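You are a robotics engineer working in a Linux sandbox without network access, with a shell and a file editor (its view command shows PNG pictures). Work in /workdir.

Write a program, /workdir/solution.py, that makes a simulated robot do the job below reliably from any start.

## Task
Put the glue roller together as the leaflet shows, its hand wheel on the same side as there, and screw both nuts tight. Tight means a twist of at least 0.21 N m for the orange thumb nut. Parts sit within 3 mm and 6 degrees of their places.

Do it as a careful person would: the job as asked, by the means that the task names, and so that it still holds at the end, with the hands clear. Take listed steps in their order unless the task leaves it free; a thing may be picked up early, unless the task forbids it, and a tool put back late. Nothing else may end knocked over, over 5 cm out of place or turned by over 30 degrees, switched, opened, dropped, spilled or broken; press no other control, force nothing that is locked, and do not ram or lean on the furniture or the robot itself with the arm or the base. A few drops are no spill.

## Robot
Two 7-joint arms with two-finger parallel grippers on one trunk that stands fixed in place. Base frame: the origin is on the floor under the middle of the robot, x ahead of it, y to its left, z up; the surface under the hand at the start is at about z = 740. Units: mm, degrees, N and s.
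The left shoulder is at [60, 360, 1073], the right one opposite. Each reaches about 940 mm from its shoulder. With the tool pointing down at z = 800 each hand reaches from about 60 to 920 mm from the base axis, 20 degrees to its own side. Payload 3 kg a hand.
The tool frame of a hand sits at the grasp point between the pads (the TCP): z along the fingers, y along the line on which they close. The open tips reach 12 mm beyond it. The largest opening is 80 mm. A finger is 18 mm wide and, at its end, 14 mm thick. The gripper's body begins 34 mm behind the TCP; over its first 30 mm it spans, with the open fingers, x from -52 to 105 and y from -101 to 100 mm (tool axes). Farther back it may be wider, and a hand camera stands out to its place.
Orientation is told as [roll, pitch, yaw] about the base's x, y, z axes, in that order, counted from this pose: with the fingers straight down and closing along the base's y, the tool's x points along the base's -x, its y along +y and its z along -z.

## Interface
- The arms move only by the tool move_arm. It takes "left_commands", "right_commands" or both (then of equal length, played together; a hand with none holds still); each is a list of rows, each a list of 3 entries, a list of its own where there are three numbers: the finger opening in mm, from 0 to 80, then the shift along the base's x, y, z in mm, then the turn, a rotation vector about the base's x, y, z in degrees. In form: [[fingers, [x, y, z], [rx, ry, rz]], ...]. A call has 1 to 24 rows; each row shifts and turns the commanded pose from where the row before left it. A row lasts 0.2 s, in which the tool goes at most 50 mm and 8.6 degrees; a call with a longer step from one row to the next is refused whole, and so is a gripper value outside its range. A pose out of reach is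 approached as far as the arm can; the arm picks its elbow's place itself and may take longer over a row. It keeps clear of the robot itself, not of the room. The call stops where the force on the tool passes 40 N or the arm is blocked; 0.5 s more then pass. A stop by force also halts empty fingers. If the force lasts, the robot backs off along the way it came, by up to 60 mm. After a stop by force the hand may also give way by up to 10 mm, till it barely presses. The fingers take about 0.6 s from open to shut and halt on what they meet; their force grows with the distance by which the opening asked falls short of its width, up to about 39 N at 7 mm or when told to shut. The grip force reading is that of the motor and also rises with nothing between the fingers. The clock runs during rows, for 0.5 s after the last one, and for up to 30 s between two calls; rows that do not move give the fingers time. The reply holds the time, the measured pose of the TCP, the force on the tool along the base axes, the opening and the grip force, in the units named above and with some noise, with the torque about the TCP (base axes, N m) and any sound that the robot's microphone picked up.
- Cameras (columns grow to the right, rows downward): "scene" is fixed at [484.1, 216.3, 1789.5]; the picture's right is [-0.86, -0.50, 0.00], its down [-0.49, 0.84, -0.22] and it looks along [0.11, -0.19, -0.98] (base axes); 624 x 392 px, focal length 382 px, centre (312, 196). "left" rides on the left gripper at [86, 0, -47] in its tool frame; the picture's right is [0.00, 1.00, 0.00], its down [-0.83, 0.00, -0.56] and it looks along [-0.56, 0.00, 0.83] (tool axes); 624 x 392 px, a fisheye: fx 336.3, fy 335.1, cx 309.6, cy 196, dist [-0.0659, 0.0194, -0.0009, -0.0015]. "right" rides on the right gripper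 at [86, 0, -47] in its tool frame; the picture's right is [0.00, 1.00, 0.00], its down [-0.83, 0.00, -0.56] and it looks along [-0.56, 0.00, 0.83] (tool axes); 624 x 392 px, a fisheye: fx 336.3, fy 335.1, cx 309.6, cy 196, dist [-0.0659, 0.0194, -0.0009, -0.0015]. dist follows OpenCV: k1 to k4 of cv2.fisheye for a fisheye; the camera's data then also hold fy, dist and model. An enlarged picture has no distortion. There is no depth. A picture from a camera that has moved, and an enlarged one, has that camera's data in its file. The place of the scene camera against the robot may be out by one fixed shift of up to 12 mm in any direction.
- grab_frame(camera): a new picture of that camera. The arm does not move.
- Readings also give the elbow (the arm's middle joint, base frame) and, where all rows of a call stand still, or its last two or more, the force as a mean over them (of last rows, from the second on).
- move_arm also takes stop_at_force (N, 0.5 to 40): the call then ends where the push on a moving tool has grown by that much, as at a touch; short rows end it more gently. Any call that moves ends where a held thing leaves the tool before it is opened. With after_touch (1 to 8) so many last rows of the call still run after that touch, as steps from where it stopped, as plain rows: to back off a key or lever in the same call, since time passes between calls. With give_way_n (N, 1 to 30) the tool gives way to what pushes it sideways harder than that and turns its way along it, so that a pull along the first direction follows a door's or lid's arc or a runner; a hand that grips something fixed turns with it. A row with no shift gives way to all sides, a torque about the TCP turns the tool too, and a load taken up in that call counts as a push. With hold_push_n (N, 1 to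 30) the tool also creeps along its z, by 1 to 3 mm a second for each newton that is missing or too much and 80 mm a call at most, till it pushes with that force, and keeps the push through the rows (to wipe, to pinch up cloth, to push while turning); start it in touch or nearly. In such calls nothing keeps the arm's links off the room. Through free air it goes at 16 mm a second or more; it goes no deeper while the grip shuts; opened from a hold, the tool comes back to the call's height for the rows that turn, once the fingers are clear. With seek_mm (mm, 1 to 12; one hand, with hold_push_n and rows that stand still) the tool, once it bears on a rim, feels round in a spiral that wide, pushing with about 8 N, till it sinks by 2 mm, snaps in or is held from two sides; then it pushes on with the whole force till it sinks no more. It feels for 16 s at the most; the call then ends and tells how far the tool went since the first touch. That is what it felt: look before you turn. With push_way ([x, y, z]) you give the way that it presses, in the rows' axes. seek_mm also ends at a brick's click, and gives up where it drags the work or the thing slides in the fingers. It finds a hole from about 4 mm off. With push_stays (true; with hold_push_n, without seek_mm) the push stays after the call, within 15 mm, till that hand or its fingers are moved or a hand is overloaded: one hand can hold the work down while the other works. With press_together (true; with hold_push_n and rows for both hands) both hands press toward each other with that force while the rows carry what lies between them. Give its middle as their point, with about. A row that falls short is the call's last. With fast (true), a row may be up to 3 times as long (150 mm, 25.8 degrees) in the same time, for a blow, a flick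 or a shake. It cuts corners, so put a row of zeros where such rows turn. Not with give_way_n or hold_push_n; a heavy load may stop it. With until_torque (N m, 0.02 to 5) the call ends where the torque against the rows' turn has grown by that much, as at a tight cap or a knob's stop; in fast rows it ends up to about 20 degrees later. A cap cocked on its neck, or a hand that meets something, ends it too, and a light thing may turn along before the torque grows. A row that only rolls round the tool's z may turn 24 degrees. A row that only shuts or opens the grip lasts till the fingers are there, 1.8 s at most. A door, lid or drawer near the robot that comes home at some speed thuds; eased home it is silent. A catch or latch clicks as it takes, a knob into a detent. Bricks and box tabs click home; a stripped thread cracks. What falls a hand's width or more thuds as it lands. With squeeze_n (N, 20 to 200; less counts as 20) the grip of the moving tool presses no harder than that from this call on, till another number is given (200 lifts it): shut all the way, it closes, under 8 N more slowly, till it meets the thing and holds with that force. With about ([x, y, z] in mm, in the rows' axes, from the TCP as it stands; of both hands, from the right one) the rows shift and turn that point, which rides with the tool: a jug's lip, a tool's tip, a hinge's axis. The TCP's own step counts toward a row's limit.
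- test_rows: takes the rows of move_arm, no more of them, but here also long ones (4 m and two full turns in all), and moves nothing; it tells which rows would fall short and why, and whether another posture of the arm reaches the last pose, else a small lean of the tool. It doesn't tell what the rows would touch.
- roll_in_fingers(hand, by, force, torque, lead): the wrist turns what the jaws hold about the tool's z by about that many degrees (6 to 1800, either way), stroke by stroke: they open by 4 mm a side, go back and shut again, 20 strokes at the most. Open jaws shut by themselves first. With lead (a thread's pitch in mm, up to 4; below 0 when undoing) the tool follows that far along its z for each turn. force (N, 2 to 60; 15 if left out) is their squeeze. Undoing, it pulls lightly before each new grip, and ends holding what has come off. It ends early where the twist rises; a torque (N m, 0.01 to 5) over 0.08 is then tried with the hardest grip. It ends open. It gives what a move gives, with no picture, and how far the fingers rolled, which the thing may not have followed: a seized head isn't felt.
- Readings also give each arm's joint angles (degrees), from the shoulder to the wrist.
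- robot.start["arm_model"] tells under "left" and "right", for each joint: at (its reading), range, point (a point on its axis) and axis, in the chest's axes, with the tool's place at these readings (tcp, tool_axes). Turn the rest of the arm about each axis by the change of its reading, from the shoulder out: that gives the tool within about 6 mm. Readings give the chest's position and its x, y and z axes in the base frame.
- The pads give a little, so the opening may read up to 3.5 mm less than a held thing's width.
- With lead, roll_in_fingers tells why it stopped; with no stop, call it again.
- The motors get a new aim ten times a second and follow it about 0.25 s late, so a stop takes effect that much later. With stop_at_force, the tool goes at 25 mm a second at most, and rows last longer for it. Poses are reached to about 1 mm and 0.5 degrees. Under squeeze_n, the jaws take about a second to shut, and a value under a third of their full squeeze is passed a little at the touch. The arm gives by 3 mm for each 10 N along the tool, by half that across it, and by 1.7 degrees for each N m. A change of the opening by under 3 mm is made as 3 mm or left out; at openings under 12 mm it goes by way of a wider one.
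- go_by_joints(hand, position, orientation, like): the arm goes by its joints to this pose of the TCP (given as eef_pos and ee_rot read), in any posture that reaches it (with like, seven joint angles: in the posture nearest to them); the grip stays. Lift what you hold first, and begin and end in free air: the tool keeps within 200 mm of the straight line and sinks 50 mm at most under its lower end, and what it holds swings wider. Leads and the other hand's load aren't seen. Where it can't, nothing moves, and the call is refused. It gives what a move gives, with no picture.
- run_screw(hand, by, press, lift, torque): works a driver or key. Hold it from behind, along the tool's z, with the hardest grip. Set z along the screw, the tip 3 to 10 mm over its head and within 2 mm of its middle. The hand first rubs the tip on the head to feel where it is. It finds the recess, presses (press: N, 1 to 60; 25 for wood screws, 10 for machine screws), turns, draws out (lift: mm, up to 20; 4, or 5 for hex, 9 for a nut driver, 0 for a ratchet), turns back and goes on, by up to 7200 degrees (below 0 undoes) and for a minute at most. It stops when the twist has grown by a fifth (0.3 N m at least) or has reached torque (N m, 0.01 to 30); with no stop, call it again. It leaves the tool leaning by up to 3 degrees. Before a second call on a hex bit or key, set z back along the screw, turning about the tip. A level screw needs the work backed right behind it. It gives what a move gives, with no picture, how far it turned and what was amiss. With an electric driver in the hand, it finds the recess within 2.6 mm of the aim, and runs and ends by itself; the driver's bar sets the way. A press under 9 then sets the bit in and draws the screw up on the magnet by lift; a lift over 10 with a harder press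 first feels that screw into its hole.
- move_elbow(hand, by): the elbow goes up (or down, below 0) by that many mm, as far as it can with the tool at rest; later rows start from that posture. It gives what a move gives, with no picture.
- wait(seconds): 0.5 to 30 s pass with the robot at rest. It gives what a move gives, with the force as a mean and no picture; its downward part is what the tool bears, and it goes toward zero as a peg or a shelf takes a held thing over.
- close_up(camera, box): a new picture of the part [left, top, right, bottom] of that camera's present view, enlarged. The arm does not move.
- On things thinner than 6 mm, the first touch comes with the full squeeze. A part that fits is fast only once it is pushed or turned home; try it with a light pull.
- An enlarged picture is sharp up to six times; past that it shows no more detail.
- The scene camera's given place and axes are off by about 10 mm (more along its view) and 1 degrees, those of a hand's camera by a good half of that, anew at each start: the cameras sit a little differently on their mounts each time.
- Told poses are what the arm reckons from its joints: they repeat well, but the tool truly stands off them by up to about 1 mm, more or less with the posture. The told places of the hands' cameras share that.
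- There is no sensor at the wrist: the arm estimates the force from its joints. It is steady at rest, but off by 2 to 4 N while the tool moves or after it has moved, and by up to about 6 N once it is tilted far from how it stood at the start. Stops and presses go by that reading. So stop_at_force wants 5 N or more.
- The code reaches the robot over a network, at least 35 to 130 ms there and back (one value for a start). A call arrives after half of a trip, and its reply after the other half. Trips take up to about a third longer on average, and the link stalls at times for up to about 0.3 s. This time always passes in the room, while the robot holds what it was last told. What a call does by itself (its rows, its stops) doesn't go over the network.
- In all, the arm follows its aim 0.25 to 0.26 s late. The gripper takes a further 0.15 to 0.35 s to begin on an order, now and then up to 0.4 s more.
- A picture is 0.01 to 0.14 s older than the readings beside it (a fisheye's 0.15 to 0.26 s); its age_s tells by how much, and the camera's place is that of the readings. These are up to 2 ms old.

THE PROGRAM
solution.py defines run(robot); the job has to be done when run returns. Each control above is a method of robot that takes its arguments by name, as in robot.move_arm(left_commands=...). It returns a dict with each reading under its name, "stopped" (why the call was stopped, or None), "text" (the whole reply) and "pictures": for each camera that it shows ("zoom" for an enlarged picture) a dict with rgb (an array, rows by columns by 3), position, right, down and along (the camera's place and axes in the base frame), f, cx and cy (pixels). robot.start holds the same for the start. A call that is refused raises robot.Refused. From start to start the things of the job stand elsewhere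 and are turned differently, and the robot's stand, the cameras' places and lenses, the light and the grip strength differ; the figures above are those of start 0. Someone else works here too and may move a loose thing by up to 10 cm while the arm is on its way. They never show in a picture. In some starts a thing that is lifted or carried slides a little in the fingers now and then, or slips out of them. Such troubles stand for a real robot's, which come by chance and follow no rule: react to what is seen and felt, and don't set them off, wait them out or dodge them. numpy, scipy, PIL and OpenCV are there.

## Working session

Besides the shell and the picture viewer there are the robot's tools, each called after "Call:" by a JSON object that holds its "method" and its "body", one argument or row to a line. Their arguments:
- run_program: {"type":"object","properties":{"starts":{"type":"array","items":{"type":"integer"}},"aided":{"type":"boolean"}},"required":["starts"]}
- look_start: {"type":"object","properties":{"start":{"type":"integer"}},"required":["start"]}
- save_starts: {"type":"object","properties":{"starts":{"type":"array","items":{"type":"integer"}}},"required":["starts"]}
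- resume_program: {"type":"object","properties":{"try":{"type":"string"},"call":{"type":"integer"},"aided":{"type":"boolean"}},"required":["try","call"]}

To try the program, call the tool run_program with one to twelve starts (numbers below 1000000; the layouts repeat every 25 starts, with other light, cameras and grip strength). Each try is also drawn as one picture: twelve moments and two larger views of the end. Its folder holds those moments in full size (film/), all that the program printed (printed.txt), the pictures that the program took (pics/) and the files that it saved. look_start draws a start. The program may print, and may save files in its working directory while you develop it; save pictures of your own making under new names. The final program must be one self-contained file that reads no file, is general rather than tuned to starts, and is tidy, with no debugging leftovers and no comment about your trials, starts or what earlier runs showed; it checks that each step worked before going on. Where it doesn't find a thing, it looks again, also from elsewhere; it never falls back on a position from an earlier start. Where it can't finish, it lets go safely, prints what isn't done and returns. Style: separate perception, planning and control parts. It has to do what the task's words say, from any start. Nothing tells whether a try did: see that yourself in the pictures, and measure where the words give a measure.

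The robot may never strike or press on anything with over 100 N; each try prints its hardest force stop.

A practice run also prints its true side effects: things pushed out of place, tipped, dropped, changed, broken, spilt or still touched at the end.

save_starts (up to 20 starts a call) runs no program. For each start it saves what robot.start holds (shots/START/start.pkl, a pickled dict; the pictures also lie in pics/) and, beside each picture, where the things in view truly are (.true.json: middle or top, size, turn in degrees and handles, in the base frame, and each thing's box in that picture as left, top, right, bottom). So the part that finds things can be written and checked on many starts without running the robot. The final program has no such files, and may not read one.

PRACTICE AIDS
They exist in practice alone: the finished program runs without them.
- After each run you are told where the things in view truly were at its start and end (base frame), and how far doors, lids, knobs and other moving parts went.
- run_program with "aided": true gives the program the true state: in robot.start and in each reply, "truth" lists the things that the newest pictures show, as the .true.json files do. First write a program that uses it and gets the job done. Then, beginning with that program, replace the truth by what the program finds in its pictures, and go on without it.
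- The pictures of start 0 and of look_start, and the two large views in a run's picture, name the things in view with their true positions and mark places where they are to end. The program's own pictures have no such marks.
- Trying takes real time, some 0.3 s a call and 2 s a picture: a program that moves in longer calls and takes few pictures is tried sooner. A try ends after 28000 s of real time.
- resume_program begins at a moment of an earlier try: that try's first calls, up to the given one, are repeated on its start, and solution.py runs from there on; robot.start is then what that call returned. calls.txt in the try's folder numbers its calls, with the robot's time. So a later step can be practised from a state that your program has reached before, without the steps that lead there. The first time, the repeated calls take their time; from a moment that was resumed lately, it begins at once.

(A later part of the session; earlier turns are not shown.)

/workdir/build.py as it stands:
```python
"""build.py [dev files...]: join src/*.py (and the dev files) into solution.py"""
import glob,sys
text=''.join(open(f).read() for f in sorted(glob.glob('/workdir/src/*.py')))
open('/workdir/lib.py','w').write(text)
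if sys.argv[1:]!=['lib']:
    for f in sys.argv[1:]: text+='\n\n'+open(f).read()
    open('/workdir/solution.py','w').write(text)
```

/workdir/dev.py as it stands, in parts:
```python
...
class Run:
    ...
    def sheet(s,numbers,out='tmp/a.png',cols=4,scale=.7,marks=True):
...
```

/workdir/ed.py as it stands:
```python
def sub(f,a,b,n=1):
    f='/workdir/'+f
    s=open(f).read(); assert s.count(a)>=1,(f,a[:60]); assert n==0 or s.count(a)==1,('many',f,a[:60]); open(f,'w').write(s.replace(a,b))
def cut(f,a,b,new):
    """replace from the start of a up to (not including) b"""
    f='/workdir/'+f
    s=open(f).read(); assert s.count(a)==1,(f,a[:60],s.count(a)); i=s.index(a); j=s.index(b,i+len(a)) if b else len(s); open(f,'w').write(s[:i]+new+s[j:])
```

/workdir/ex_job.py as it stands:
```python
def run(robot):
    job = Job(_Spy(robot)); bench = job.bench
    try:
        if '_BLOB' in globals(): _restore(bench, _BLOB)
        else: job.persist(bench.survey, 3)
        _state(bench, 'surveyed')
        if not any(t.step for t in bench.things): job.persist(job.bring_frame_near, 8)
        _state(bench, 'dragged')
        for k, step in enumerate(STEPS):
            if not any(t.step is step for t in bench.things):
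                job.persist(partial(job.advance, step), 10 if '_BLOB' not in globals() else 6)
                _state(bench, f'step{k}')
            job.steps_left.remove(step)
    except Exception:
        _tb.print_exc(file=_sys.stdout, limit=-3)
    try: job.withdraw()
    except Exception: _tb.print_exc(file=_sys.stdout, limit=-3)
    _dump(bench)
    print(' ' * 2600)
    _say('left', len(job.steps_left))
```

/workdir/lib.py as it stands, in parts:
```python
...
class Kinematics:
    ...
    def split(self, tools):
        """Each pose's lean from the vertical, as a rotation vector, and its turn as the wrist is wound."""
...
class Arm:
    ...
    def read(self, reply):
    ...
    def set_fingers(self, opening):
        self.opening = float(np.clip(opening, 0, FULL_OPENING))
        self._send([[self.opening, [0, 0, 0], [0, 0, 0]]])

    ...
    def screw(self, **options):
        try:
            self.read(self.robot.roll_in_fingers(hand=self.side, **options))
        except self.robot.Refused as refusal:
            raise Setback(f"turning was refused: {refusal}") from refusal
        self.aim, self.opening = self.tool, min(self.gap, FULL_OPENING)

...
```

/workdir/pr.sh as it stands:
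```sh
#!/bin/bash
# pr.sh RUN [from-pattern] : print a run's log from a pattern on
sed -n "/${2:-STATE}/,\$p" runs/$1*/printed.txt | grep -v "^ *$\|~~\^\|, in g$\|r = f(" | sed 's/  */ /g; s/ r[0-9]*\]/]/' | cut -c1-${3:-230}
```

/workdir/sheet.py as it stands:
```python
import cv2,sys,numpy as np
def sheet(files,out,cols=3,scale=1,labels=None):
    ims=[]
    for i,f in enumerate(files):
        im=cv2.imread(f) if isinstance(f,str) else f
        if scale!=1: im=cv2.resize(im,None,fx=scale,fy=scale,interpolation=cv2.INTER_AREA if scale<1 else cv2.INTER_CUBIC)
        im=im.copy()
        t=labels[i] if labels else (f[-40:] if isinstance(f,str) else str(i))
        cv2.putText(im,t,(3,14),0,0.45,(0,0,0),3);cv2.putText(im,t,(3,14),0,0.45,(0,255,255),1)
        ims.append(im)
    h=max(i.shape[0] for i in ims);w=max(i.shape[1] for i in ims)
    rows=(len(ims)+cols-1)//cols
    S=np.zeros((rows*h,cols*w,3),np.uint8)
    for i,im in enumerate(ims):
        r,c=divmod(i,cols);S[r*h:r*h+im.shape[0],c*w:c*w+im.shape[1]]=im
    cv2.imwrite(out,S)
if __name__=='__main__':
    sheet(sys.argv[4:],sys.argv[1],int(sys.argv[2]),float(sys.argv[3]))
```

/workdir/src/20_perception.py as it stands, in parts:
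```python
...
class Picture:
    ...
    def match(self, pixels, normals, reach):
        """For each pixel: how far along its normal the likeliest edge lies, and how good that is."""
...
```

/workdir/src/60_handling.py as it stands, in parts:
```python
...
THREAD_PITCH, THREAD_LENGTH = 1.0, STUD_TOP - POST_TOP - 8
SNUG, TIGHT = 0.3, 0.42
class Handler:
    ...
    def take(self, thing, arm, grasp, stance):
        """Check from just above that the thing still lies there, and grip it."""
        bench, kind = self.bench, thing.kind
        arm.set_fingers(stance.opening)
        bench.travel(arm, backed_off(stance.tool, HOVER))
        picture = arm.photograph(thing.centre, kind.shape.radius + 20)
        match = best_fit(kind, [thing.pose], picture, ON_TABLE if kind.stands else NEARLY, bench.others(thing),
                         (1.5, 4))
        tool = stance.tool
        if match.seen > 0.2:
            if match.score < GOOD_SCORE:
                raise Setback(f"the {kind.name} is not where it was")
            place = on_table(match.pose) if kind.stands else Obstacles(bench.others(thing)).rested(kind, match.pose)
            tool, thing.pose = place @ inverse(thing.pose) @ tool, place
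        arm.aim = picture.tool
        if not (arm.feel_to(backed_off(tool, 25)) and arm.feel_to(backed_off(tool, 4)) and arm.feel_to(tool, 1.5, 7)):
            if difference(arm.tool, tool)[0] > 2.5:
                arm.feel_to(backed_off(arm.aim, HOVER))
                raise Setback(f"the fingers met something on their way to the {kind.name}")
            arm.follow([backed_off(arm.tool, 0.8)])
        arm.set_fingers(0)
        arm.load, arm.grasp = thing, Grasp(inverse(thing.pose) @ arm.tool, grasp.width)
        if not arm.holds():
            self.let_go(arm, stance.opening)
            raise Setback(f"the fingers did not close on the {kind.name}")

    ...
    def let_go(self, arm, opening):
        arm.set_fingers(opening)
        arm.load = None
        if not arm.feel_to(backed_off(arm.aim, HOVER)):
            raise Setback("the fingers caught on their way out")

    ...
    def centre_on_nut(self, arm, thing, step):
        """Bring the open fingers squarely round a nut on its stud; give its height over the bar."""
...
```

```bash
cd /workdir; ./pr.sh 021 "." 200 | grep -v "best frame" | sed 's/tint [0-9.]* //'
```

```text
[582 0s] STATE surveyed
[582 0s] STATE dragged
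[582 0s] take thumb nut [ 621.3 -331.4 756.5] right w29 tcp[ 0. 0. 18.3] lean 0 open 47 cost 1.4+1.0
[587 1050s] best thumb nut p[0] 0.87 seen 1.00 [ 621.1 -331.2 747.4] [ -0. 0. -135.] n1 moved [ 0. -0.2 -0.6] [-0. 0. 0.2]
[591 1057s] take -> gap 28.4 F[1.2 0.6 0.7] M[ 0. 0.1 -0.1] tcp[ 0.5 -0.5 17.6]
[595 1061s] best thumb nut p[1] 0.79 seen 0.86 [ 620.6 -330.8 787.5] [ 0.3 -0.1 -165.1] n1 moved [ 0.5 -0.5 -0.4] [ 0.3 0.1 -0.1]
[595 1061s] pick_up -> gap 28.2 F[1.8 0.2 1.7] M[-0.1 0.2 -0.2] tcp[-0. 0.1 18. ] [ -0.3 -0.5 -89.9] x[-1. -0.3 0. ]
[598 1067s] best thumb nut p[2] 0.75 seen 0.87 [677.1 73.4 894.8] [ -0. -0.1 148.3] n1 moved [-0.1 0. -0. ] [-0. 0.1 -0. ]
[598 1067s] misfit -> [ -0.6 0. -23.7] [-0. -0.1 0.2]
[602 1071s] best thumb nut p[3] 0.75 seen 0.86 [676.9 73.7 871.4] [ 0.1 -0.1 148.3] n1 moved [-0. 0. 0.] [ 0.1 0.1 -0.1]
[602 1071s] misfit -> [-0.5 0. -0.9] [ 0. -0.1 0.2]
[602 1071s] line_up -> thumb nut lean 0 fall 0.0 open 39 cost 0.8 depth 10.9
[603 1074s] STOPPED move_arm stopped in row 7 (right hand): touch
[606 1077s] lower -> 10.9 left 6.4 F[-3. 1.1 9.7]
[607 1107s] screw -> 450 0.3 fingers rolled: 450.0 strokes: 4 F[ 0.3 -0.6 -0.4]
[609 1108s] best thumb nut p[4] 0.77 seen 1.00 [675.9 74.1 865.5] [ 0.3 0. -68.6] n9 moved [-0.2 -0. 5.1] [ 0.1 0.1 -6.9]
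[610 1109s] centre_on_nut -> 5.1
[611 1172s] screw -> 1800 0.3 fingers rolled: 940.0 strokes: 6 F[ 1.6 -0.4 -0.8]
[613 1173s] best thumb nut p[5] 0.75 seen 1.00 [675.6 74.5 862.8] [ 0.1 -0.3 -49.8] n9 moved [-0.4 -0.1 2.6] [-0. -0.1 11.8]
[614 1174s] centre_on_nut -> 2.6
[615 1245s] STOPPED roll_in_fingers the twist at the wrist rose to the torque asked for
[615 1245s] screw -> 1179 0.3 fingers rolled: 764.0 strokes: 7 F[-0.3 -1.7 -0.5]
[617 1246s] best thumb nut p[6] 0.78 seen 1.00 [675.5 73.2 860.9] [ 0.1 -0.3 -47.4] n9 moved [ 0.2 -0.2 0.8] [-0.1 -0.1 14.2]
[618 1248s] centre_on_nut -> 0.8
[619 1260s] STOPPED roll_in_fingers the twist at the wrist rose to the torque asked for
[619 1260s] screw -> 40 0.42 fingers rolled: 1.0 strokes: 2 F[-0.1 -0.4 0.8]
[621 1263s] STATE step11
[621 1263s] take thumb nut [ 598.1 -424.2 752.1] right w29 tcp[ 3.8 0. 18.1] lean 18 open 47 cost 1.5+1.3
[626 1277s] best thumb nut p[7] 1.02 seen 1.00 [ 597.1 -417.9 745.1] [ 33.2 -35.9 41.6] n1 moved [-1.4 0.4 -0.9] [0.2 0.2 0.2]
[630 1283s] take -> gap 28.2 F[ 1. -0.4 -0.3] M[ 0.1 0.1 -0.1] tcp[ 3.3 2.5 17.8]
[634 1287s] best thumb nut p[8] 0.17 seen 0.91 [ 597.4 -417.9 786.2] [ 41.8 -29.5 25. ] n1 moved [ 0.8 -1. -0.1] [-0. -3.7 0. ]
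[634 1287s] best thumb nut p[8] 0.20 seen 0.91 [ 596.9 -416.4 785.4] [ 40.5 -26.4 28. ] n46 moved [-0.3 0.6 -1.6] [ 0. 4. -0.]
Setback: the thumb nut is not in the fingers as it should be.
[642 1302s] search frame p[9] 0.66 seen 0.51 [692.5 1. 738.9] [ 0.2 -0.1 -61.2] 
[645 1308s] search frame p[10] 0.75 seen 0.54 [692.4 1. 739.6] [ 0.2 -0.2 -61.5] 
[649 1318s] search frame p[11] 0.71 seen 0.43 [692.3 0.6 739. ] [ 0. -0.1 -61.6] 
[649 1318s] fit frame p[9, 10, 11] 0.73 seen 0.49 [692.4 0.8 739.9] [ 0.2 -0.1 -61.5] moved [ 0.2 0.1 -0.1] [ 0.2 -0.1 -0. ]
[649 1318s] calibrated [3.4 3. 2.6] [ 0.3 -0. 0.1] sd [0.4 0.2 0.3] [0. 0.1 0.1]
[652 1324s] patches orange 599,-428 a683
[652 1324s] patches 
[658 1333s] search thumb nut p[13, 14] 0.84 seen 1.00 [ 596.7 -418.8 745.2] [ 42.8 -15.9 16.6] 
[658 1333s] take thumb nut [ 596.7 -424.9 751.8] right w29 tcp[ 3.8 0. 18.1] lean 16 open 47 cost 1.5+1.3
[663 1345s] best thumb nut p[15] 1.01 seen 1.00 [ 596.5 -418.5 745.5] [ 43.4 -16.2 16.5] n1 moved [-0.2 0.1 -0.5] [ 0.5 -0.3 0.1]
[667 1350s] take -> gap 27.9 F[ 0.3 -0.4 0.2] M[ 0.2 0. -0. ] tcp[ 1.8 3.7 17.6]
[671 1354s] best thumb nut p[16] 0.77 seen 0.89 [ 596.1 -418.4 785.6] [44.8 5.1 -4.8] n1 moved [ 1.9 -0.8 -0.1] [-0.6 -0. -0.1]
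[671 1354s] pick_up -> gap 27.9 F[ 0. -0.6 -1.3] M[ 0.1 0. -0.1] tcp[-0.1 4.3 17.7] [-23. 23. 87.9] x[ 1. -0.1 -0.1]
[671 1354s] put_down thumb nut
[677 1371s] lower -> 15.0 left 0.5 F[ 0.7 -0.2 0.4]
[679 1375s] put_down -> [ 747.5 -305.6 809. ]
[682 1378s] patches orange 748,-303 a717
[682 1378s] patches 
[688 1387s] search thumb nut p[18, 19] 0.83 seen 1.00 [ 746.3 -302.5 748.5] [ 0.1 0.1 179.6] 
[688 1387s] take thumb nut [ 746.3 -302.5 756.5] right w29 tcp[ 0. 0. 18.3] lean 0 open 47 cost 1.4+0.4
[693 1398s] best thumb nut p[20] 0.84 seen 1.00 [ 745.5 -302.3 748.6] [ -0. 0.2 179.8] n1 moved [ 0.8 -0.1 0.6] [-0. 0.2 0.1]
[697 1404s] take -> gap 28.2 F[ 0.1 -0.2 0.7] M[ 0.1 -0. -0. ] tcp[ 0.3 -0.9 17.9]
[701 1408s] best thumb nut p[21] 0.70 seen 0.87 [ 745.7 -301.7 788.5] [ 0.1 -0.1 -150.7] n1 moved [-0.2 -0.8 0.6] [-0.1 -0.1 -0.2]
[701 1408s] pick_up -> gap 28.2 F[0.9 0.4 0. ] M[-0.1 0.1 -0.1] tcp[ 0.5 -0.1 17.3] [ 0.3 0.1 -179.8] x[-0.9 -0.5 0. ]
[704 1413s] best thumb nut p[22] 0.77 seen 0.86 [745. -52.6 895.4] [ 0.3 0.2 -151.3] n1 moved [0.2 0. 0. ] [-0. -0.2 -0.2]
[704 1413s] misfit -> [ -0.7 -0.3 -23.9] [ 0.1 0.2 -0.1]
[708 1417s] best thumb nut p[23] 0.74 seen 0.86 [744.7 -52.5 871.6] [ -0.2 0. -151.8] n1 moved [-0. -0. -0.] [-0. 0.1 -0.2]
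[708 1417s] misfit -> [-0.3 -0.4 -0.6] [-0.3 -0.2 0.3]
[708 1417s] line_up -> thumb nut lean 0 fall 0.0 open 39 cost 0.8 depth 10.6
[709 1419s] STOPPED move_arm stopped in row 6 (right hand): touch
[710 1421s] STOPPED move_arm stopped in row 4 (right hand): touch
[710 1421s] lower -> 10.6 left 6.8 F[-1. -2.3 0.4]
[711 1450s] screw -> 450 0.3 fingers rolled: 450.0 strokes: 4 F[ 1.9 -0.8 -1. ]
[713 1451s] best thumb nut p[24] 0.84 seen 1.00 [744.1 -52.4 866.4] [ -0. -0.4 -38.9] n9 moved [-0.1 0. 5.3] [-0.1 -0.3 22.6]
[714 1453s] centre_on_nut -> 5.3
[715 1516s] screw -> 1800 0.3 fingers rolled: 920.0 strokes: 6 F[ 0.3 -0.6 1. ]
[717 1517s] best thumb nut p[25] 0.87 seen 1.00 [743.9 -52.6 863.5] [ -0.1 -0.2 -29.5] n9 moved [-0. -0.3 2.5] [-0.1 -0.2 32.1]
[718 1518s] centre_on_nut -> 2.5
[719 1588s] STOPPED roll_in_fingers the twist at the wrist rose to the torque asked for
[719 1588s] screw -> 1143 0.3 fingers rolled: 789.0 strokes: 7 F[-0.2 1.2 -0.1]
[721 1589s] best thumb nut p[26] 0.78 seen 1.00 [743.8 -53.7 861.7] [ -0.1 -0.2 -47.1] n9 moved [-0.1 0. 0.4] [-0.3 -0.1 14.7]
[722 1591s] centre_on_nut -> 0.4
[723 1603s] STOPPED roll_in_fingers the twist at the wrist rose to the torque asked for
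[723 1603s] screw -> 40 0.42 fingers rolled: 1.0 strokes: 2 F[ 0.2 0.5 -0.2]
[725 1606s] STATE step12
[725 1606s] take feed table [ 621.4 -229.5 760. ] right w12 tcp[-27. 0. 23.8] lean 0 open 30 cost 0.7+0.7
[730 1617s] best feed table p[27] 0.83 seen 1.00 [ 620.6 -228.6 748.3] [ 0.4 -0. -89.9] n1 moved [-0.9 -0.8 0.3] [ 0.4 -0. 0.1]
[734 1622s] take -> gap 11.7 F[ 1.6 -0.3 0.1] M[-0. 0.2 -0. ] tcp[-26.4 0.1 23.9]
[738 1626s] best feed table p[28] 0.85 seen 0.87 [ 620.2 -229.1 788.1] [ 0.2 -0.1 -90. ] n1 moved [ 0.7 -0.4 0.4] [ 0.2 0. -0.1]
[738 1626s] pick_up -> gap 11.7 F[ 2.2 0.1 -0.8] M[ 0. 0.3 -0.1] tcp[-27.1 0.6 23.5] [-0.1 0.1 90.1] x[ 0. -1. 0.]
[741 1631s] best feed table p[29] 0.78 seen 0.81 [640.9 -27. 894.9] [ 0.2 0.3 -62.1] n1 moved [ 0. -0.1 0.1] [ 0. 0. -0.1]
[741 1631s] misfit -> [ -0.2 -0.1 -79.1] [-0.3 -0.2 0.4]
[745 1637s] best feed table p[30] 0.81 seen 0.81 [640.9 -27.5 816.2] [ 0.4 -0.1 -61.6] n1 moved [-0. -0.1 0. ] [ 0. 0. -0.1]
[745 1637s] misfit -> [-0.3 0.4 -0.4] [-0.1 0.2 -0.2]
[745 1637s] line_up -> feed table lean 0 fall 1.3 open 22 cost 0.9 depth 9.6
[747 1641s] lower -> 9.6 left -0.1 F[ 1. -0.4 0.2]
[752 1648s] best feed table p[31] 0.89 seen 1.00 [641.3 -27.2 805.7] [ 0.3 -0.2 -61.5] n3 moved [ 0.3 -0.1 0.3] [ 0.1 -0.1 0.1]
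[752 1648s] inspect -> feed table True
[752 1648s] STATE step13
[753 1653s] left 0
```

View /workdir/runs/021_start10/film.png

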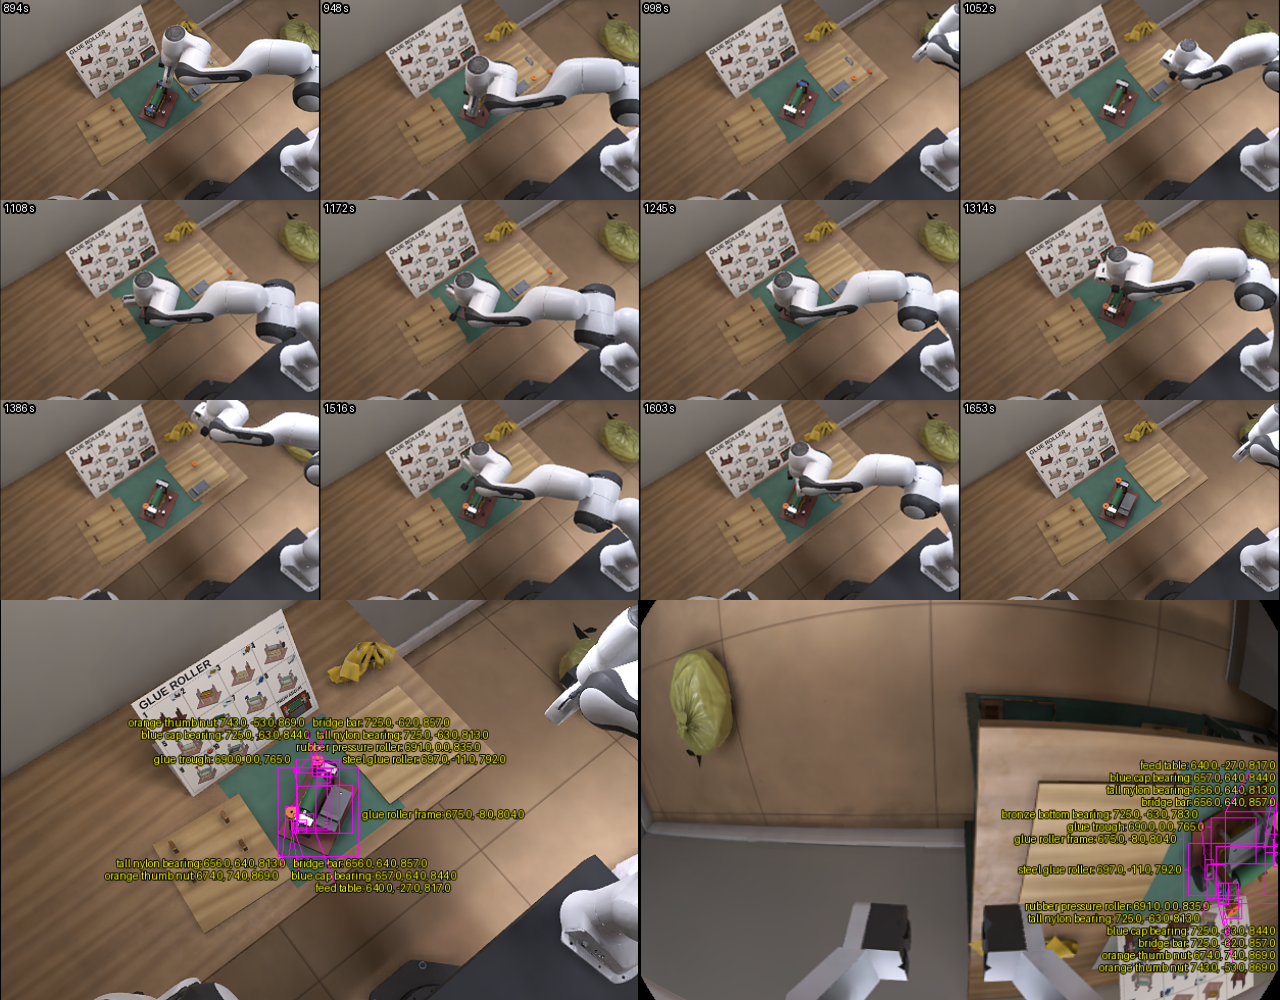

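```bash
cd /workdir && grep -o "^\[[0-9]* [0-9]*s r[0-9]*\] [a-z_]*" runs/021*/printed.txt | sed -n 1,32p | tr '\n' ' '; ./py -c "
from dev import *
r=Run('021');r.sheet([7,8,16,4,6,31],cols=3,scale=.8)"
```

```text
[582 0s r87]  [582 0s r87]  [582 0s r87] take [587 1050s r95]  [591 1057s r97] take [595 1061s r100]  [595 1061s r100] pick_up [598 1067s r107]  [598 1067s r107]  [598 1067s r107] misfit [602 1071s r111]  [602 1071s r111]  [602 1071s r111] misfit [602 1071s r111] line_up [603 1074s r115]  [606 1077s r122] lower [607 1107s r169] screw [609 1108s r171]  [609 1108s r171]  [610 1109s r172] centre_on_nut [611 1172s r263] screw [613 1173s r265]  [613 1173s r265]  [614 1174s r265] centre_on_nut [615 1245s r370]  [615 1245s r370] screw [617 1246s r372]  [617 1246s r373]  [618 1248s r373] centre_on_nut [619 1260s r392]  [619 1260s r392] screw [621 1263s r394]  
```

View /workdir/tmp/a.png

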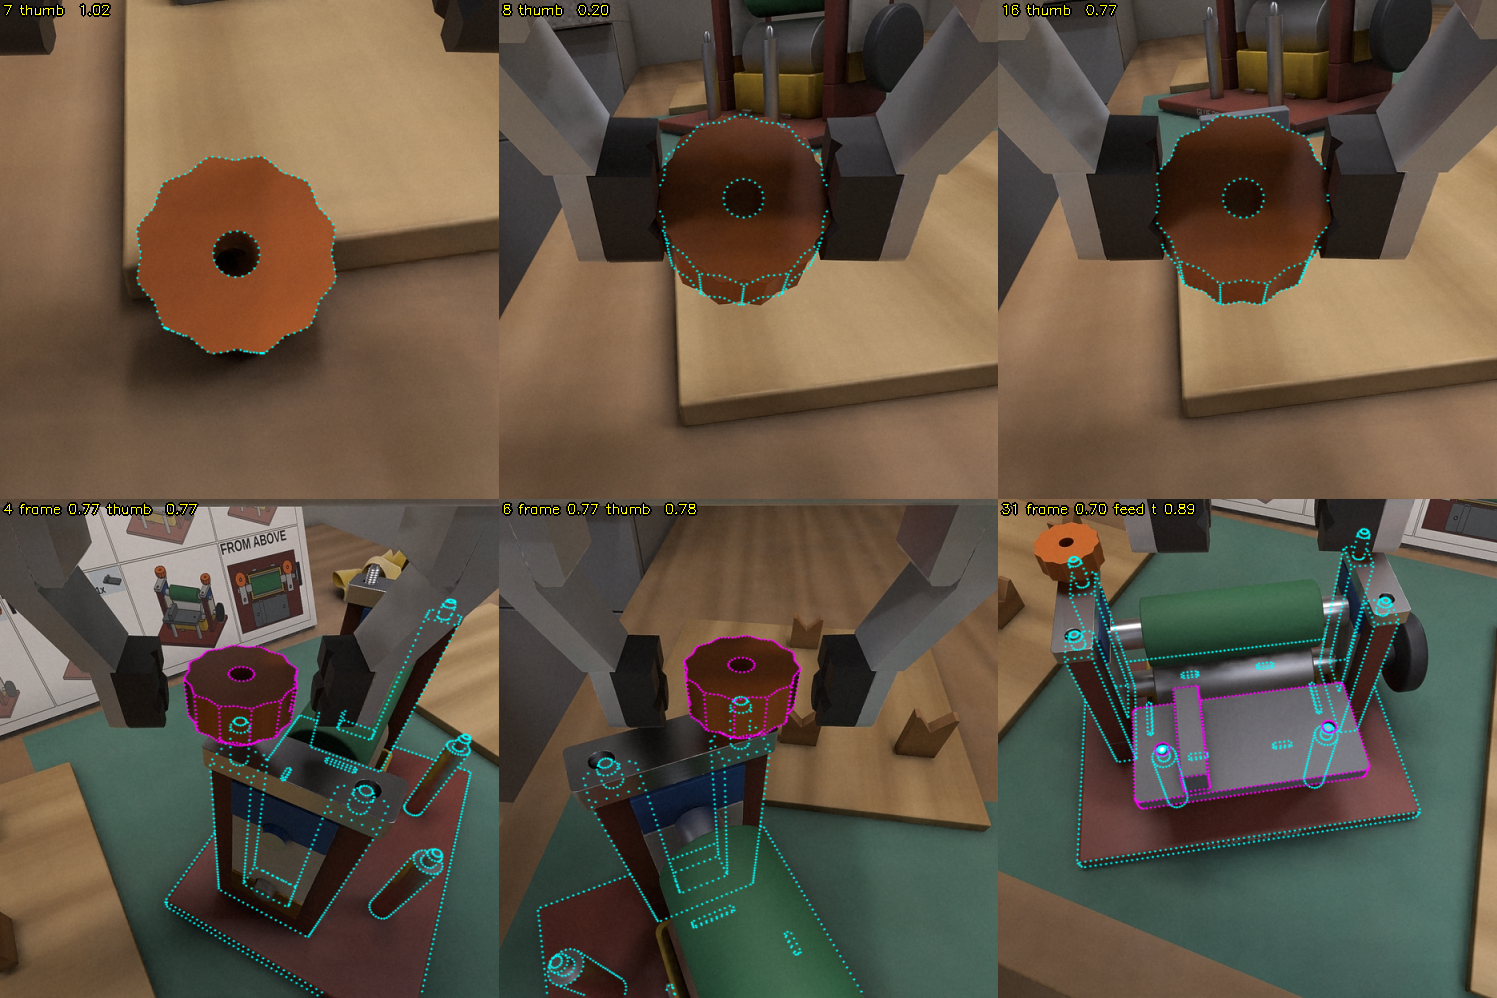

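```bash
cd /workdir && cat > tmp/e.py <<'E'
from ed import *
sub('src/60_handling.py','''        bench, kind = self.bench, thing.kind
        arm.set_fingers(stance.opening)
''','''        bench, kind, thing.pose = self.bench, thing.kind, stance.rest
        arm.set_fingers(stance.opening)
''')
E
python3 tmp/e.py
cat > quick.py <<'E'
def _quick(self, arm, thing, step):
    for _ in range(3):
        arm.screw(by=450, lead=THREAD_PITCH, torque=SNUG); arm.load = None
        if self.centre_on_nut(arm, thing, step) < 5.9: break
    self.let_go(arm, arm.opening)
Handler.screw_down = _quick
E
cat > summ.py <<'E'
"""summ.py RUN : short account of each try of a run"""
import sys,glob,re
for d in sorted(glob.glob(f'/workdir/runs/{sys.argv[1]}*'),key=lambda d:int(d.split('start')[-1])):
    L=open(d+'/printed.txt').read().split('\n');out=[];n=0;low={};last='';step='survey'
    for l in L:
        m=re.match(r'\[(\d+) (\d+)s r(\d+)\] +(.*)',l);t=m.group(4) if m else l.strip()
        if m: call,real=m.group(1),m.group(3)
        if t.startswith('STATE'): step=t[6:]
        if t.startswith('take ') and '->' not in t: last=t.split(' [')[0][5:]
        if t.startswith('misfit'): n+=1
        if t.startswith('line_up'):
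            if n>4: out.append(f'{call}:lineup{n}({last})')
            n=0
        if b:=re.match(r'best (.*?) p\[(\d+)\] ([\d.]+)',t):
            if float(b.group(3))<0.55: low.setdefault(b.group(1),[]).append(f'p{b.group(2)}:{b.group(3)}')
        if b:=re.match(r'lower -> ([\d.]+) left ([-\d.]+)',t):
            if float(b.group(2))>1.7 and last!='thumb nut': out.append(f'{call}:stuck {last} {b.group(2)}/{b.group(1)}')
        if t.startswith('put_down') and '->' not in t: out.append(f'{call}:down({last})')
        if t.startswith('drag ->'): out.append('drag')
        if t.startswith('inspect') and 'False' in t: out.append(f'{call}:UNSEATED {last}')
        if t.startswith('Setback'): out.append(f'{call}:!{t[9:]}')
        if 'Error' in t or 'too many' in t: out.append('!!'+t)
        if t.startswith('TEXT') or t.startswith('STOPPED') and 'touch' not in t and 'twist' not in t: out.append(f'{call}:{t[:110]}')
        if t.startswith('left '): out.append(t)
    print(d.split('/')[-1],f'calls {call} real {real}',step,'|',' ; '.join(out),'| low',' '.join(f"{k} {','.join(v[:4])}" for k,v in low.items()))
E
python3 summ.py 021; python3 build.py hooks.py quick.py ex_job.py
```

```text
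021_start10 calls 753 real 751 step13 | 634:!the thumb nut is not in the fingers as it should be. ; 671:down(thumb nut) ; left 0 | low thumb nut p8:0.17,p8:0.20
```

Call:
{"method": "run_program", "body": {
  "starts": [0,1,2,3,4,5]
}}

```text
start 0: the program ran to its end; ended at 1556 s after 864 calls; force stops 0; side effects: none; picture: runs/022_start0/film.png
truly, at the start (base frame, mm): glue roller frame middle [750.0, 80.0, 804.0], turned 106.0 degrees; glue trough middle [589.0, 364.0, 763.0], turned 46.0 degrees; steel glue roller middle [798.0, 347.0, 778.0], turned -90.0 degrees; rubber pressure roller middle [710.0, 360.0, 772.0], turned -90.0 degrees; bronze bottom bearing middle [795.0, -346.0, 749.0], turned 30.0 degrees; tall nylon bearing middle [855.0, -112.0, 761.0], turned 15.0 degrees; blue cap bearing middle [849.0, -179.0, 754.0], turned 83.0 degrees; bridge bar middle [673.0, -254.0, 752.0], turned -155.0 degrees; bronze bottom bearing middle [721.0, -202.0, 757.0], turned 172.0 degrees; tall nylon bearing middle [603.0, -304.0, 769.0], turned -13.0 degrees; blue cap bearing middle [789.0, -241.0, 757.0], turned 167.0 degrees; bridge bar middle [880.0, -255.0, 744.0], turned -157.0 degrees; feed table middle [597.0, -102.0, 760.0], turned 26.0 degrees; orange thumb nut middle [733.0, -266.0, 756.0], turned 134.0 degrees; orange thumb nut middle [547.0, -202.0, 748.0], turned 146.0 degrees; bearing board middle [708.0, -190.0, 744.0], turned -90.0 degrees
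truly, at the end (base frame, mm): glue roller frame middle [673.0, 70.0, 804.0], turned 122.0 degrees; glue trough middle [657.0, 60.0, 765.0], turned 121.0 degrees; steel glue roller middle [651.0, 72.0, 792.0], turned 122.0 degrees; rubber pressure roller middle [658.0, 60.0, 835.0], turned -58.0 degrees; bronze bottom bearing middle [695.0, -1.0, 783.0], turned 122.0 degrees; tall nylon bearing middle [620.0, 122.0, 813.0], turned -59.0 degrees; blue cap bearing middle [620.0, 122.0, 844.0], turned -58.0 degrees; bridge bar middle [671.0, -193.0, 752.0], turned 90.0 degrees; bronze bottom bearing middle [620.0, 121.0, 783.0], turned 122.0 degrees; tall nylon bearing middle [695.0, -1.0, 813.0], turned -58.0 degrees; blue cap bearing middle [696.0, -1.0, 844.0], turned 122.0 degrees; bridge bar middle [880.0, -255.0, 744.0], turned -157.0 degrees; feed table middle [597.0, -102.0, 760.0], turned 26.0 degrees; orange thumb nut middle [733.0, -266.0, 756.0], turned 134.0 degrees; orange thumb nut middle [547.0, -202.0, 748.0], turned 146.0 degrees; bearing board middle [708.0, -190.0, 744.0], turned -90.0 degrees
                                                                                                                                                                                                                                                                                                                                                                                                                                                                                                                                                                                                                                                                                                                                                                                                                                                                                                                                                                                                                                                                                                                                                                                                                                                                                                                   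                                                                                                                                                                                                                                                                                                                                                                                                                                                                                                                                                                                                                                                                                                                                                                                                                                                                                                                                                                                                                                                                                                                                                                                                                                                        
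[864 1556s r930] left 5

start 1: the program ran to its end; ended at 1204 s after 740 calls; force stops 0; side effects: none; picture: runs/022_start1/film.png
truly, at the start (base frame, mm): glue roller frame middle [770.0, -49.0, 804.0], turned -178.0 degrees; glue trough middle [569.0, 241.0, 763.0], turned 126.0 degrees; steel glue roller middle [785.0, 236.0, 778.0], turned -91.0 degrees; rubber pressure roller middle [698.0, 249.0, 772.0], turned -91.0 degrees; bronze bottom bearing middle [746.0, -209.0, 757.0], turned 6.0 degrees; tall nylon bearing middle [801.0, -151.0, 766.0], turned -35.0 degrees; blue cap bearing middle [846.0, -310.0, 754.0], turned -106.0 degrees; bridge bar middle [839.0, -375.0, 752.0], turned 110.0 degrees; bronze bottom bearing middle [829.0, -246.0, 757.0], turned 42.0 degrees; tall nylon bearing middle [787.0, -325.0, 769.0], turned 67.0 degrees; blue cap bearing middle [628.0, -378.0, 757.0], turned -136.0 degrees; bridge bar middle [746.0, -389.0, 752.0], turned -59.0 degrees; feed table middle [578.0, -239.0, 760.0], turned 30.0 degrees; orange thumb nut middle [568.0, -371.0, 749.0], turned -54.0 degrees; orange thumb nut middle [576.0, -424.0, 749.0], turned 96.0 degrees; roller board middle [695.0, 239.0, 761.0], turned -91.0 degrees
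truly, at the end (base frame, mm): glue roller frame middle [661.0, -17.0, 804.0], turned -178.0 degrees; glue trough middle [661.0, -35.0, 765.0], turned -178.0 degrees; steel glue roller middle [648.0, -36.0, 792.0], turned -179.0 degrees; rubber pressure roller middle [661.0, -35.0, 835.0], turned -179.0 degrees; bronze bottom bearing middle [733.0, -34.0, 783.0], turned 1.0 degrees; tall nylon bearing middle [589.0, -37.0, 813.0], turned -179.0 degrees; blue cap bearing middle [589.0, -37.0, 844.0], turned -177.0 degrees; bridge bar middle [794.0, -262.0, 752.0], turned 35.0 degrees; bronze bottom bearing middle [589.0, -37.0, 783.0], turned 1.0 degrees; tall nylon bearing middle [733.0, -34.0, 813.0], turned 1.0 degrees; blue cap bearing middle [733.0, -33.0, 844.0], turned -179.0 degrees; bridge bar middle [733.0, -33.0, 857.0], turned 1.0 degrees; feed table middle [578.0, -239.0, 760.0], turned 30.0 degrees; orange thumb nut middle [568.0, -371.0, 749.0], turned -54.0 degrees; orange thumb nut middle [576.0, -424.0, 749.0], turned 96.0 degrees; roller board middle [695.0, 239.0, 761.0], turned -91.0 degrees
                                                                                                                                                                                                                                                                                                                                                                                                                                                                                                                                                                                                                                                                                                                                                                                                                                                                                                                                                                                                                                                                                                                                                                                                                                                                                                                  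                                                                                                                                                                                                                                                                                                                                                                                                                                                                                                                                                                                                                                                                                                                                                                                                                                                                                                                                                                                                                                                                                                                                                                                                                                                         
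[740 1204s r823] left 4

start 2: the program ran to its end; ended at 2212 s after 1186 calls; force stops 0; side effects: none; picture: runs/022_start2/film.png
truly, at the start (base frame, mm): glue roller frame middle [748.0, 38.0, 804.0], turned 71.0 degrees; glue trough middle [625.0, 355.0, 763.0], turned -113.0 degrees; steel glue roller middle [874.0, 393.0, 767.0], turned -152.0 degrees; rubber pressure roller middle [721.0, 336.0, 772.0], turned -91.0 degrees; bronze bottom bearing middle [670.0, -398.0, 749.0], turned 101.0 degrees; tall nylon bearing middle [779.0, -133.0, 769.0], turned 17.0 degrees; blue cap bearing middle [854.0, -278.0, 752.0], turned 36.0 degrees; bridge bar middle [777.0, -287.0, 752.0], turned 146.0 degrees; bronze bottom bearing middle [720.0, -248.0, 757.0], turned -95.0 degrees; tall nylon bearing middle [822.0, -211.0, 769.0], turned -116.0 degrees; blue cap bearing middle [561.0, -279.0, 752.0], turned 47.0 degrees; bridge bar middle [693.0, -339.0, 752.0], turned -59.0 degrees; feed table middle [595.0, -180.0, 760.0], turned -124.0 degrees; orange thumb nut middle [752.0, -197.0, 756.0], turned -21.0 degrees; orange thumb nut middle [608.0, -331.0, 756.0], turned 166.0 degrees; bearing board middle [708.0, -240.0, 744.0], turned -90.0 degrees
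truly, at the end (base frame, mm): glue roller frame middle [679.0, 19.0, 804.0], turned 103.0 degrees; glue trough middle [662.0, 15.0, 765.0], turned -76.0 degrees; steel glue roller middle [659.0, 27.0, 792.0], turned 103.0 degrees; rubber pressure roller middle [721.0, 336.0, 772.0], turned -91.0 degrees; bronze bottom bearing middle [645.0, 85.0, 783.0], turned -77.0 degrees; tall nylon bearing middle [779.0, -133.0, 769.0], turned 17.0 degrees; blue cap bearing middle [854.0, -278.0, 752.0], turned 36.0 degrees; bridge bar middle [777.0, -287.0, 752.0], turned 146.0 degrees; bronze bottom bearing middle [679.0, -56.0, 783.0], turned -76.0 degrees; tall nylon bearing middle [822.0, -211.0, 769.0], turned -116.0 degrees; blue cap bearing middle [561.0, -279.0, 752.0], turned 47.0 degrees; bridge bar middle [693.0, -339.0, 752.0], turned -59.0 degrees; feed table middle [595.0, -180.0, 760.0], turned -124.0 degrees; orange thumb nut middle [752.0, -197.0, 756.0], turned -21.0 degrees; orange thumb nut middle [608.0, -331.0, 756.0], turned 166.0 degrees
                                                                                                                                                                                                                                                                                                                                                                                                                                                                                                                                                                                                                                                                                                                                                                                                                                                                                                                                                                                                                                                                                                                                                                                                                                                                                                                                                                               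                                                                                                                                                                                                                                                                                                                                                                                                                                                                                                                                                                                                                                                                                                                                                                                                                                                                                                                                                                                                                                                                                                                                                                                         
[1186 2212s r1238] left 10

start 3: the program ran to its end; ended at 1265 s after 701 calls; force stops 0; side effects: none; picture: runs/022_start3/film.png
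truly, at the start (base frame, mm): glue roller frame middle [789.0, 26.0, 804.0], turned -24.0 degrees; glue trough middle [625.0, 268.0, 763.0], turned -71.0 degrees; steel glue roller middle [842.0, 307.0, 778.0], turned -93.0 degrees; rubber pressure roller middle [755.0, 325.0, 772.0], turned -93.0 degrees; bronze bottom bearing middle [763.0, -147.0, 757.0], turned -90.0 degrees; tall nylon bearing middle [830.0, -123.0, 769.0], turned 120.0 degrees; blue cap bearing middle [696.0, -291.0, 757.0], turned 19.0 degrees; bridge bar middle [874.0, -265.0, 752.0], turned 34.0 degrees; bronze bottom bearing middle [600.0, -327.0, 749.0], turned -10.0 degrees; tall nylon bearing middle [771.0, -312.0, 769.0], turned -178.0 degrees; blue cap bearing middle [823.0, -336.0, 757.0], turned 98.0 degrees; bridge bar middle [784.0, -217.0, 752.0], turned -39.0 degrees; feed table middle [670.0, -178.0, 760.0], turned -90.0 degrees; orange thumb nut middle [587.0, -242.0, 748.0], turned 45.0 degrees; orange thumb nut middle [714.0, -361.0, 756.0], turned -11.0 degrees; roller board middle [753.0, 315.0, 761.0], turned -93.0 degrees
truly, at the end (base frame, mm): glue roller frame middle [662.0, -32.0, 804.0], turned -1.0 degrees; glue trough middle [662.0, -14.0, 765.0], turned 179.0 degrees; steel glue roller middle [676.0, -13.0, 792.0], turned -1.0 degrees; rubber pressure roller middle [662.0, -13.0, 835.0], turned -1.0 degrees; bronze bottom bearing middle [591.0, -12.0, 783.0], turned 179.0 degrees; tall nylon bearing middle [735.0, -15.0, 813.0], turned 179.0 degrees; blue cap bearing middle [590.0, -12.0, 844.0], turned 179.0 degrees; bridge bar middle [735.0, -15.0, 857.0], turned -2.0 degrees; bronze bottom bearing middle [735.0, -15.0, 783.0], turned -1.0 degrees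; tall nylon bearing middle [590.0, -12.0, 813.0], turned 179.0 degrees; blue cap bearing middle [735.0, -15.0, 844.0], turned 179.0 degrees; bridge bar middle [591.0, -13.0, 857.0], turned -1.0 degrees; feed table middle [662.0, -72.0, 817.0], turned -1.0 degrees; orange thumb nut middle [735.0, 5.0, 874.0], turned -46.0 degrees; orange thumb nut middle [591.0, 8.0, 874.0], turned -84.0 degrees
                                                                                                                                                                                                                                                                                                                                                                                                                                                                                                                                                                                                                                                                                                                                                                                                                                                                                                                                                                                                                                                                                                                                                                                                                                                                                                                                                                                                                                                                                                                                                                                                                                                                                                                                                                                                                                                                                                                                                                                                                                                                                 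                                                                                                                                                                                                                                                                                                                                                                                                                                                                                          
[701 1265s r872] left 0

start 4: the program ran to its end; ended at 1109 s after 569 calls; force stops 0; side effects: none; picture: runs/022_start4/film.png
truly, at the start (base frame, mm): glue roller frame middle [658.0, -23.0, 804.0], turned -178.0 degrees; glue trough middle [566.0, 318.0, 762.0], turned -127.0 degrees; steel glue roller middle [857.0, 354.0, 768.0], turned -50.0 degrees; rubber pressure roller middle [711.0, 290.0, 772.0], turned -89.0 degrees; bronze bottom bearing middle [680.0, -158.0, 757.0], turned -110.0 degrees; tall nylon bearing middle [839.0, -80.0, 761.0], turned -45.0 degrees; blue cap bearing middle [749.0, -306.0, 757.0], turned 69.0 degrees; bridge bar middle [715.0, -254.0, 752.0], turned 110.0 degrees; bronze bottom bearing middle [713.0, -209.0, 757.0], turned -90.0 degrees; tall nylon bearing middle [875.0, -313.0, 761.0], turned -92.0 degrees; blue cap bearing middle [659.0, -270.0, 757.0], turned -3.0 degrees; bridge bar middle [683.0, -349.0, 752.0], turned -82.0 degrees; feed table middle [620.0, -178.0, 760.0], turned -90.0 degrees; orange thumb nut middle [554.0, -354.0, 748.0], turned -172.0 degrees; orange thumb nut middle [551.0, -262.0, 748.0], turned 73.0 degrees; bearing board middle [708.0, -240.0, 744.0], turned -90.0 degrees
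truly, at the end (base frame, mm): glue roller frame middle [658.0, -23.0, 804.0], turned -178.0 degrees; glue trough middle [636.0, 217.0, 763.0], turned -150.0 degrees; steel glue roller middle [857.0, 354.0, 768.0], turned -50.0 degrees; rubber pressure roller middle [711.0, 290.0, 772.0], turned -89.0 degrees; bronze bottom bearing middle [680.0, -158.0, 757.0], turned -110.0 degrees; tall nylon bearing middle [839.0, -80.0, 761.0], turned -45.0 degrees; blue cap bearing middle [749.0, -306.0, 757.0], turned 69.0 degrees; bridge bar middle [715.0, -254.0, 752.0], turned 110.0 degrees; bronze bottom bearing middle [713.0, -209.0, 757.0], turned -90.0 degrees; tall nylon bearing middle [875.0, -313.0, 761.0], turned -92.0 degrees; blue cap bearing middle [659.0, -270.0, 757.0], turned -3.0 degrees; bridge bar middle [683.0, -349.0, 752.0], turned -82.0 degrees; feed table middle [620.0, -178.0, 760.0], turned -90.0 degrees; orange thumb nut middle [554.0, -354.0, 748.0], turned -172.0 degrees; orange thumb nut middle [551.0, -262.0, 748.0], turned 73.0 degrees
                                                                                                                                                                                                                                                                                                                                                                                                                                                                                                                                                                                                                                                                                                                                                                                                                                                                                                                                                                                                                                                                                                                                                                                                                                                                                                                                                                        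                                                                                                                                                                                                                                                                                                                                                                                                                                                                                                                                                                                                                                                                                                                                                                                                                                                                                                                                                                                                                                                                                                                                                                                                  
[569 1108s r682] left 14

start 5: the program ran to its end; ended at 2681 s after 1390 calls; force stops 0; side effects: none; picture: runs/022_start5/film.png
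truly, at the start (base frame, mm): glue roller frame middle [740.0, -16.0, 804.0], turned -114.0 degrees; glue trough middle [552.0, 198.0, 761.0], turned -107.0 degrees; steel glue roller middle [862.0, 283.0, 769.0], turned 6.0 degrees; rubber pressure roller middle [702.0, 264.0, 772.0], turned -89.0 degrees; bronze bottom bearing middle [738.0, -218.0, 757.0], turned -162.0 degrees; tall nylon bearing middle [845.0, -179.0, 753.0], turned 2.0 degrees; blue cap bearing middle [781.0, -323.0, 757.0], turned -90.0 degrees; bridge bar middle [698.0, -322.0, 752.0], turned -90.0 degrees; bronze bottom bearing middle [750.0, -385.0, 757.0], turned 10.0 degrees; tall nylon bearing middle [781.0, -261.0, 769.0], turned -90.0 degrees; blue cap bearing middle [681.0, -366.0, 757.0], turned 165.0 degrees; bridge bar middle [850.0, -309.0, 744.0], turned 0.0 degrees; feed table middle [618.0, -263.0, 760.0], turned 2.0 degrees; orange thumb nut middle [623.0, -341.0, 756.0], turned 89.0 degrees; orange thumb nut middle [575.0, -422.0, 753.0], turned 150.0 degrees; roller board middle [700.0, 254.0, 761.0], turned -89.0 degrees
truly, at the end (base frame, mm): glue roller frame middle [664.0, -28.0, 804.0], turned -83.0 degrees; glue trough middle [682.0, -25.0, 765.0], turned -83.0 degrees; steel glue roller middle [683.0, -38.0, 792.0], turned -83.0 degrees; rubber pressure roller middle [702.0, 264.0, 772.0], turned -89.0 degrees; bronze bottom bearing middle [673.0, 46.0, 783.0], turned -83.0 degrees; tall nylon bearing middle [845.0, -179.0, 753.0], turned 2.0 degrees; blue cap bearing middle [781.0, -323.0, 757.0], turned -90.0 degrees; bridge bar middle [698.0, -322.0, 752.0], turned -90.0 degrees; bronze bottom bearing middle [691.0, -97.0, 783.0], turned 97.0 degrees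; tall nylon bearing middle [673.0, 46.0, 813.0], turned 97.0 degrees; blue cap bearing middle [681.0, -366.0, 757.0], turned 165.0 degrees; bridge bar middle [850.0, -309.0, 744.0], turned 0.0 degrees; feed table middle [618.0, -263.0, 760.0], turned 2.0 degrees; orange thumb nut middle [623.0, -341.0, 756.0], turned 89.0 degrees; orange thumb nut middle [575.0, -422.0, 753.0], turned 150.0 degrees
truly, parts that move: base unit drawer slides from 0 (shut) to 445 (open) mm: 0 at the start, 0 to 0 on the way, 0 at the end
                                                                                                                                                                                                                                                                                                                                                                                                                                                                                                                                                                                                                                                                                                                                                                                                                                                                                                                                                                                                                                                                                                                                                                                                                                                                                                                                                                                                                                                                                                                                                                                                                                                                                                                                                                                                                                                                                                                                             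                                                                                                                                                                                                                                                                                                                                                                                                                                                                                                                                                                                                                            
[1390 2681s r1503] left 9
```

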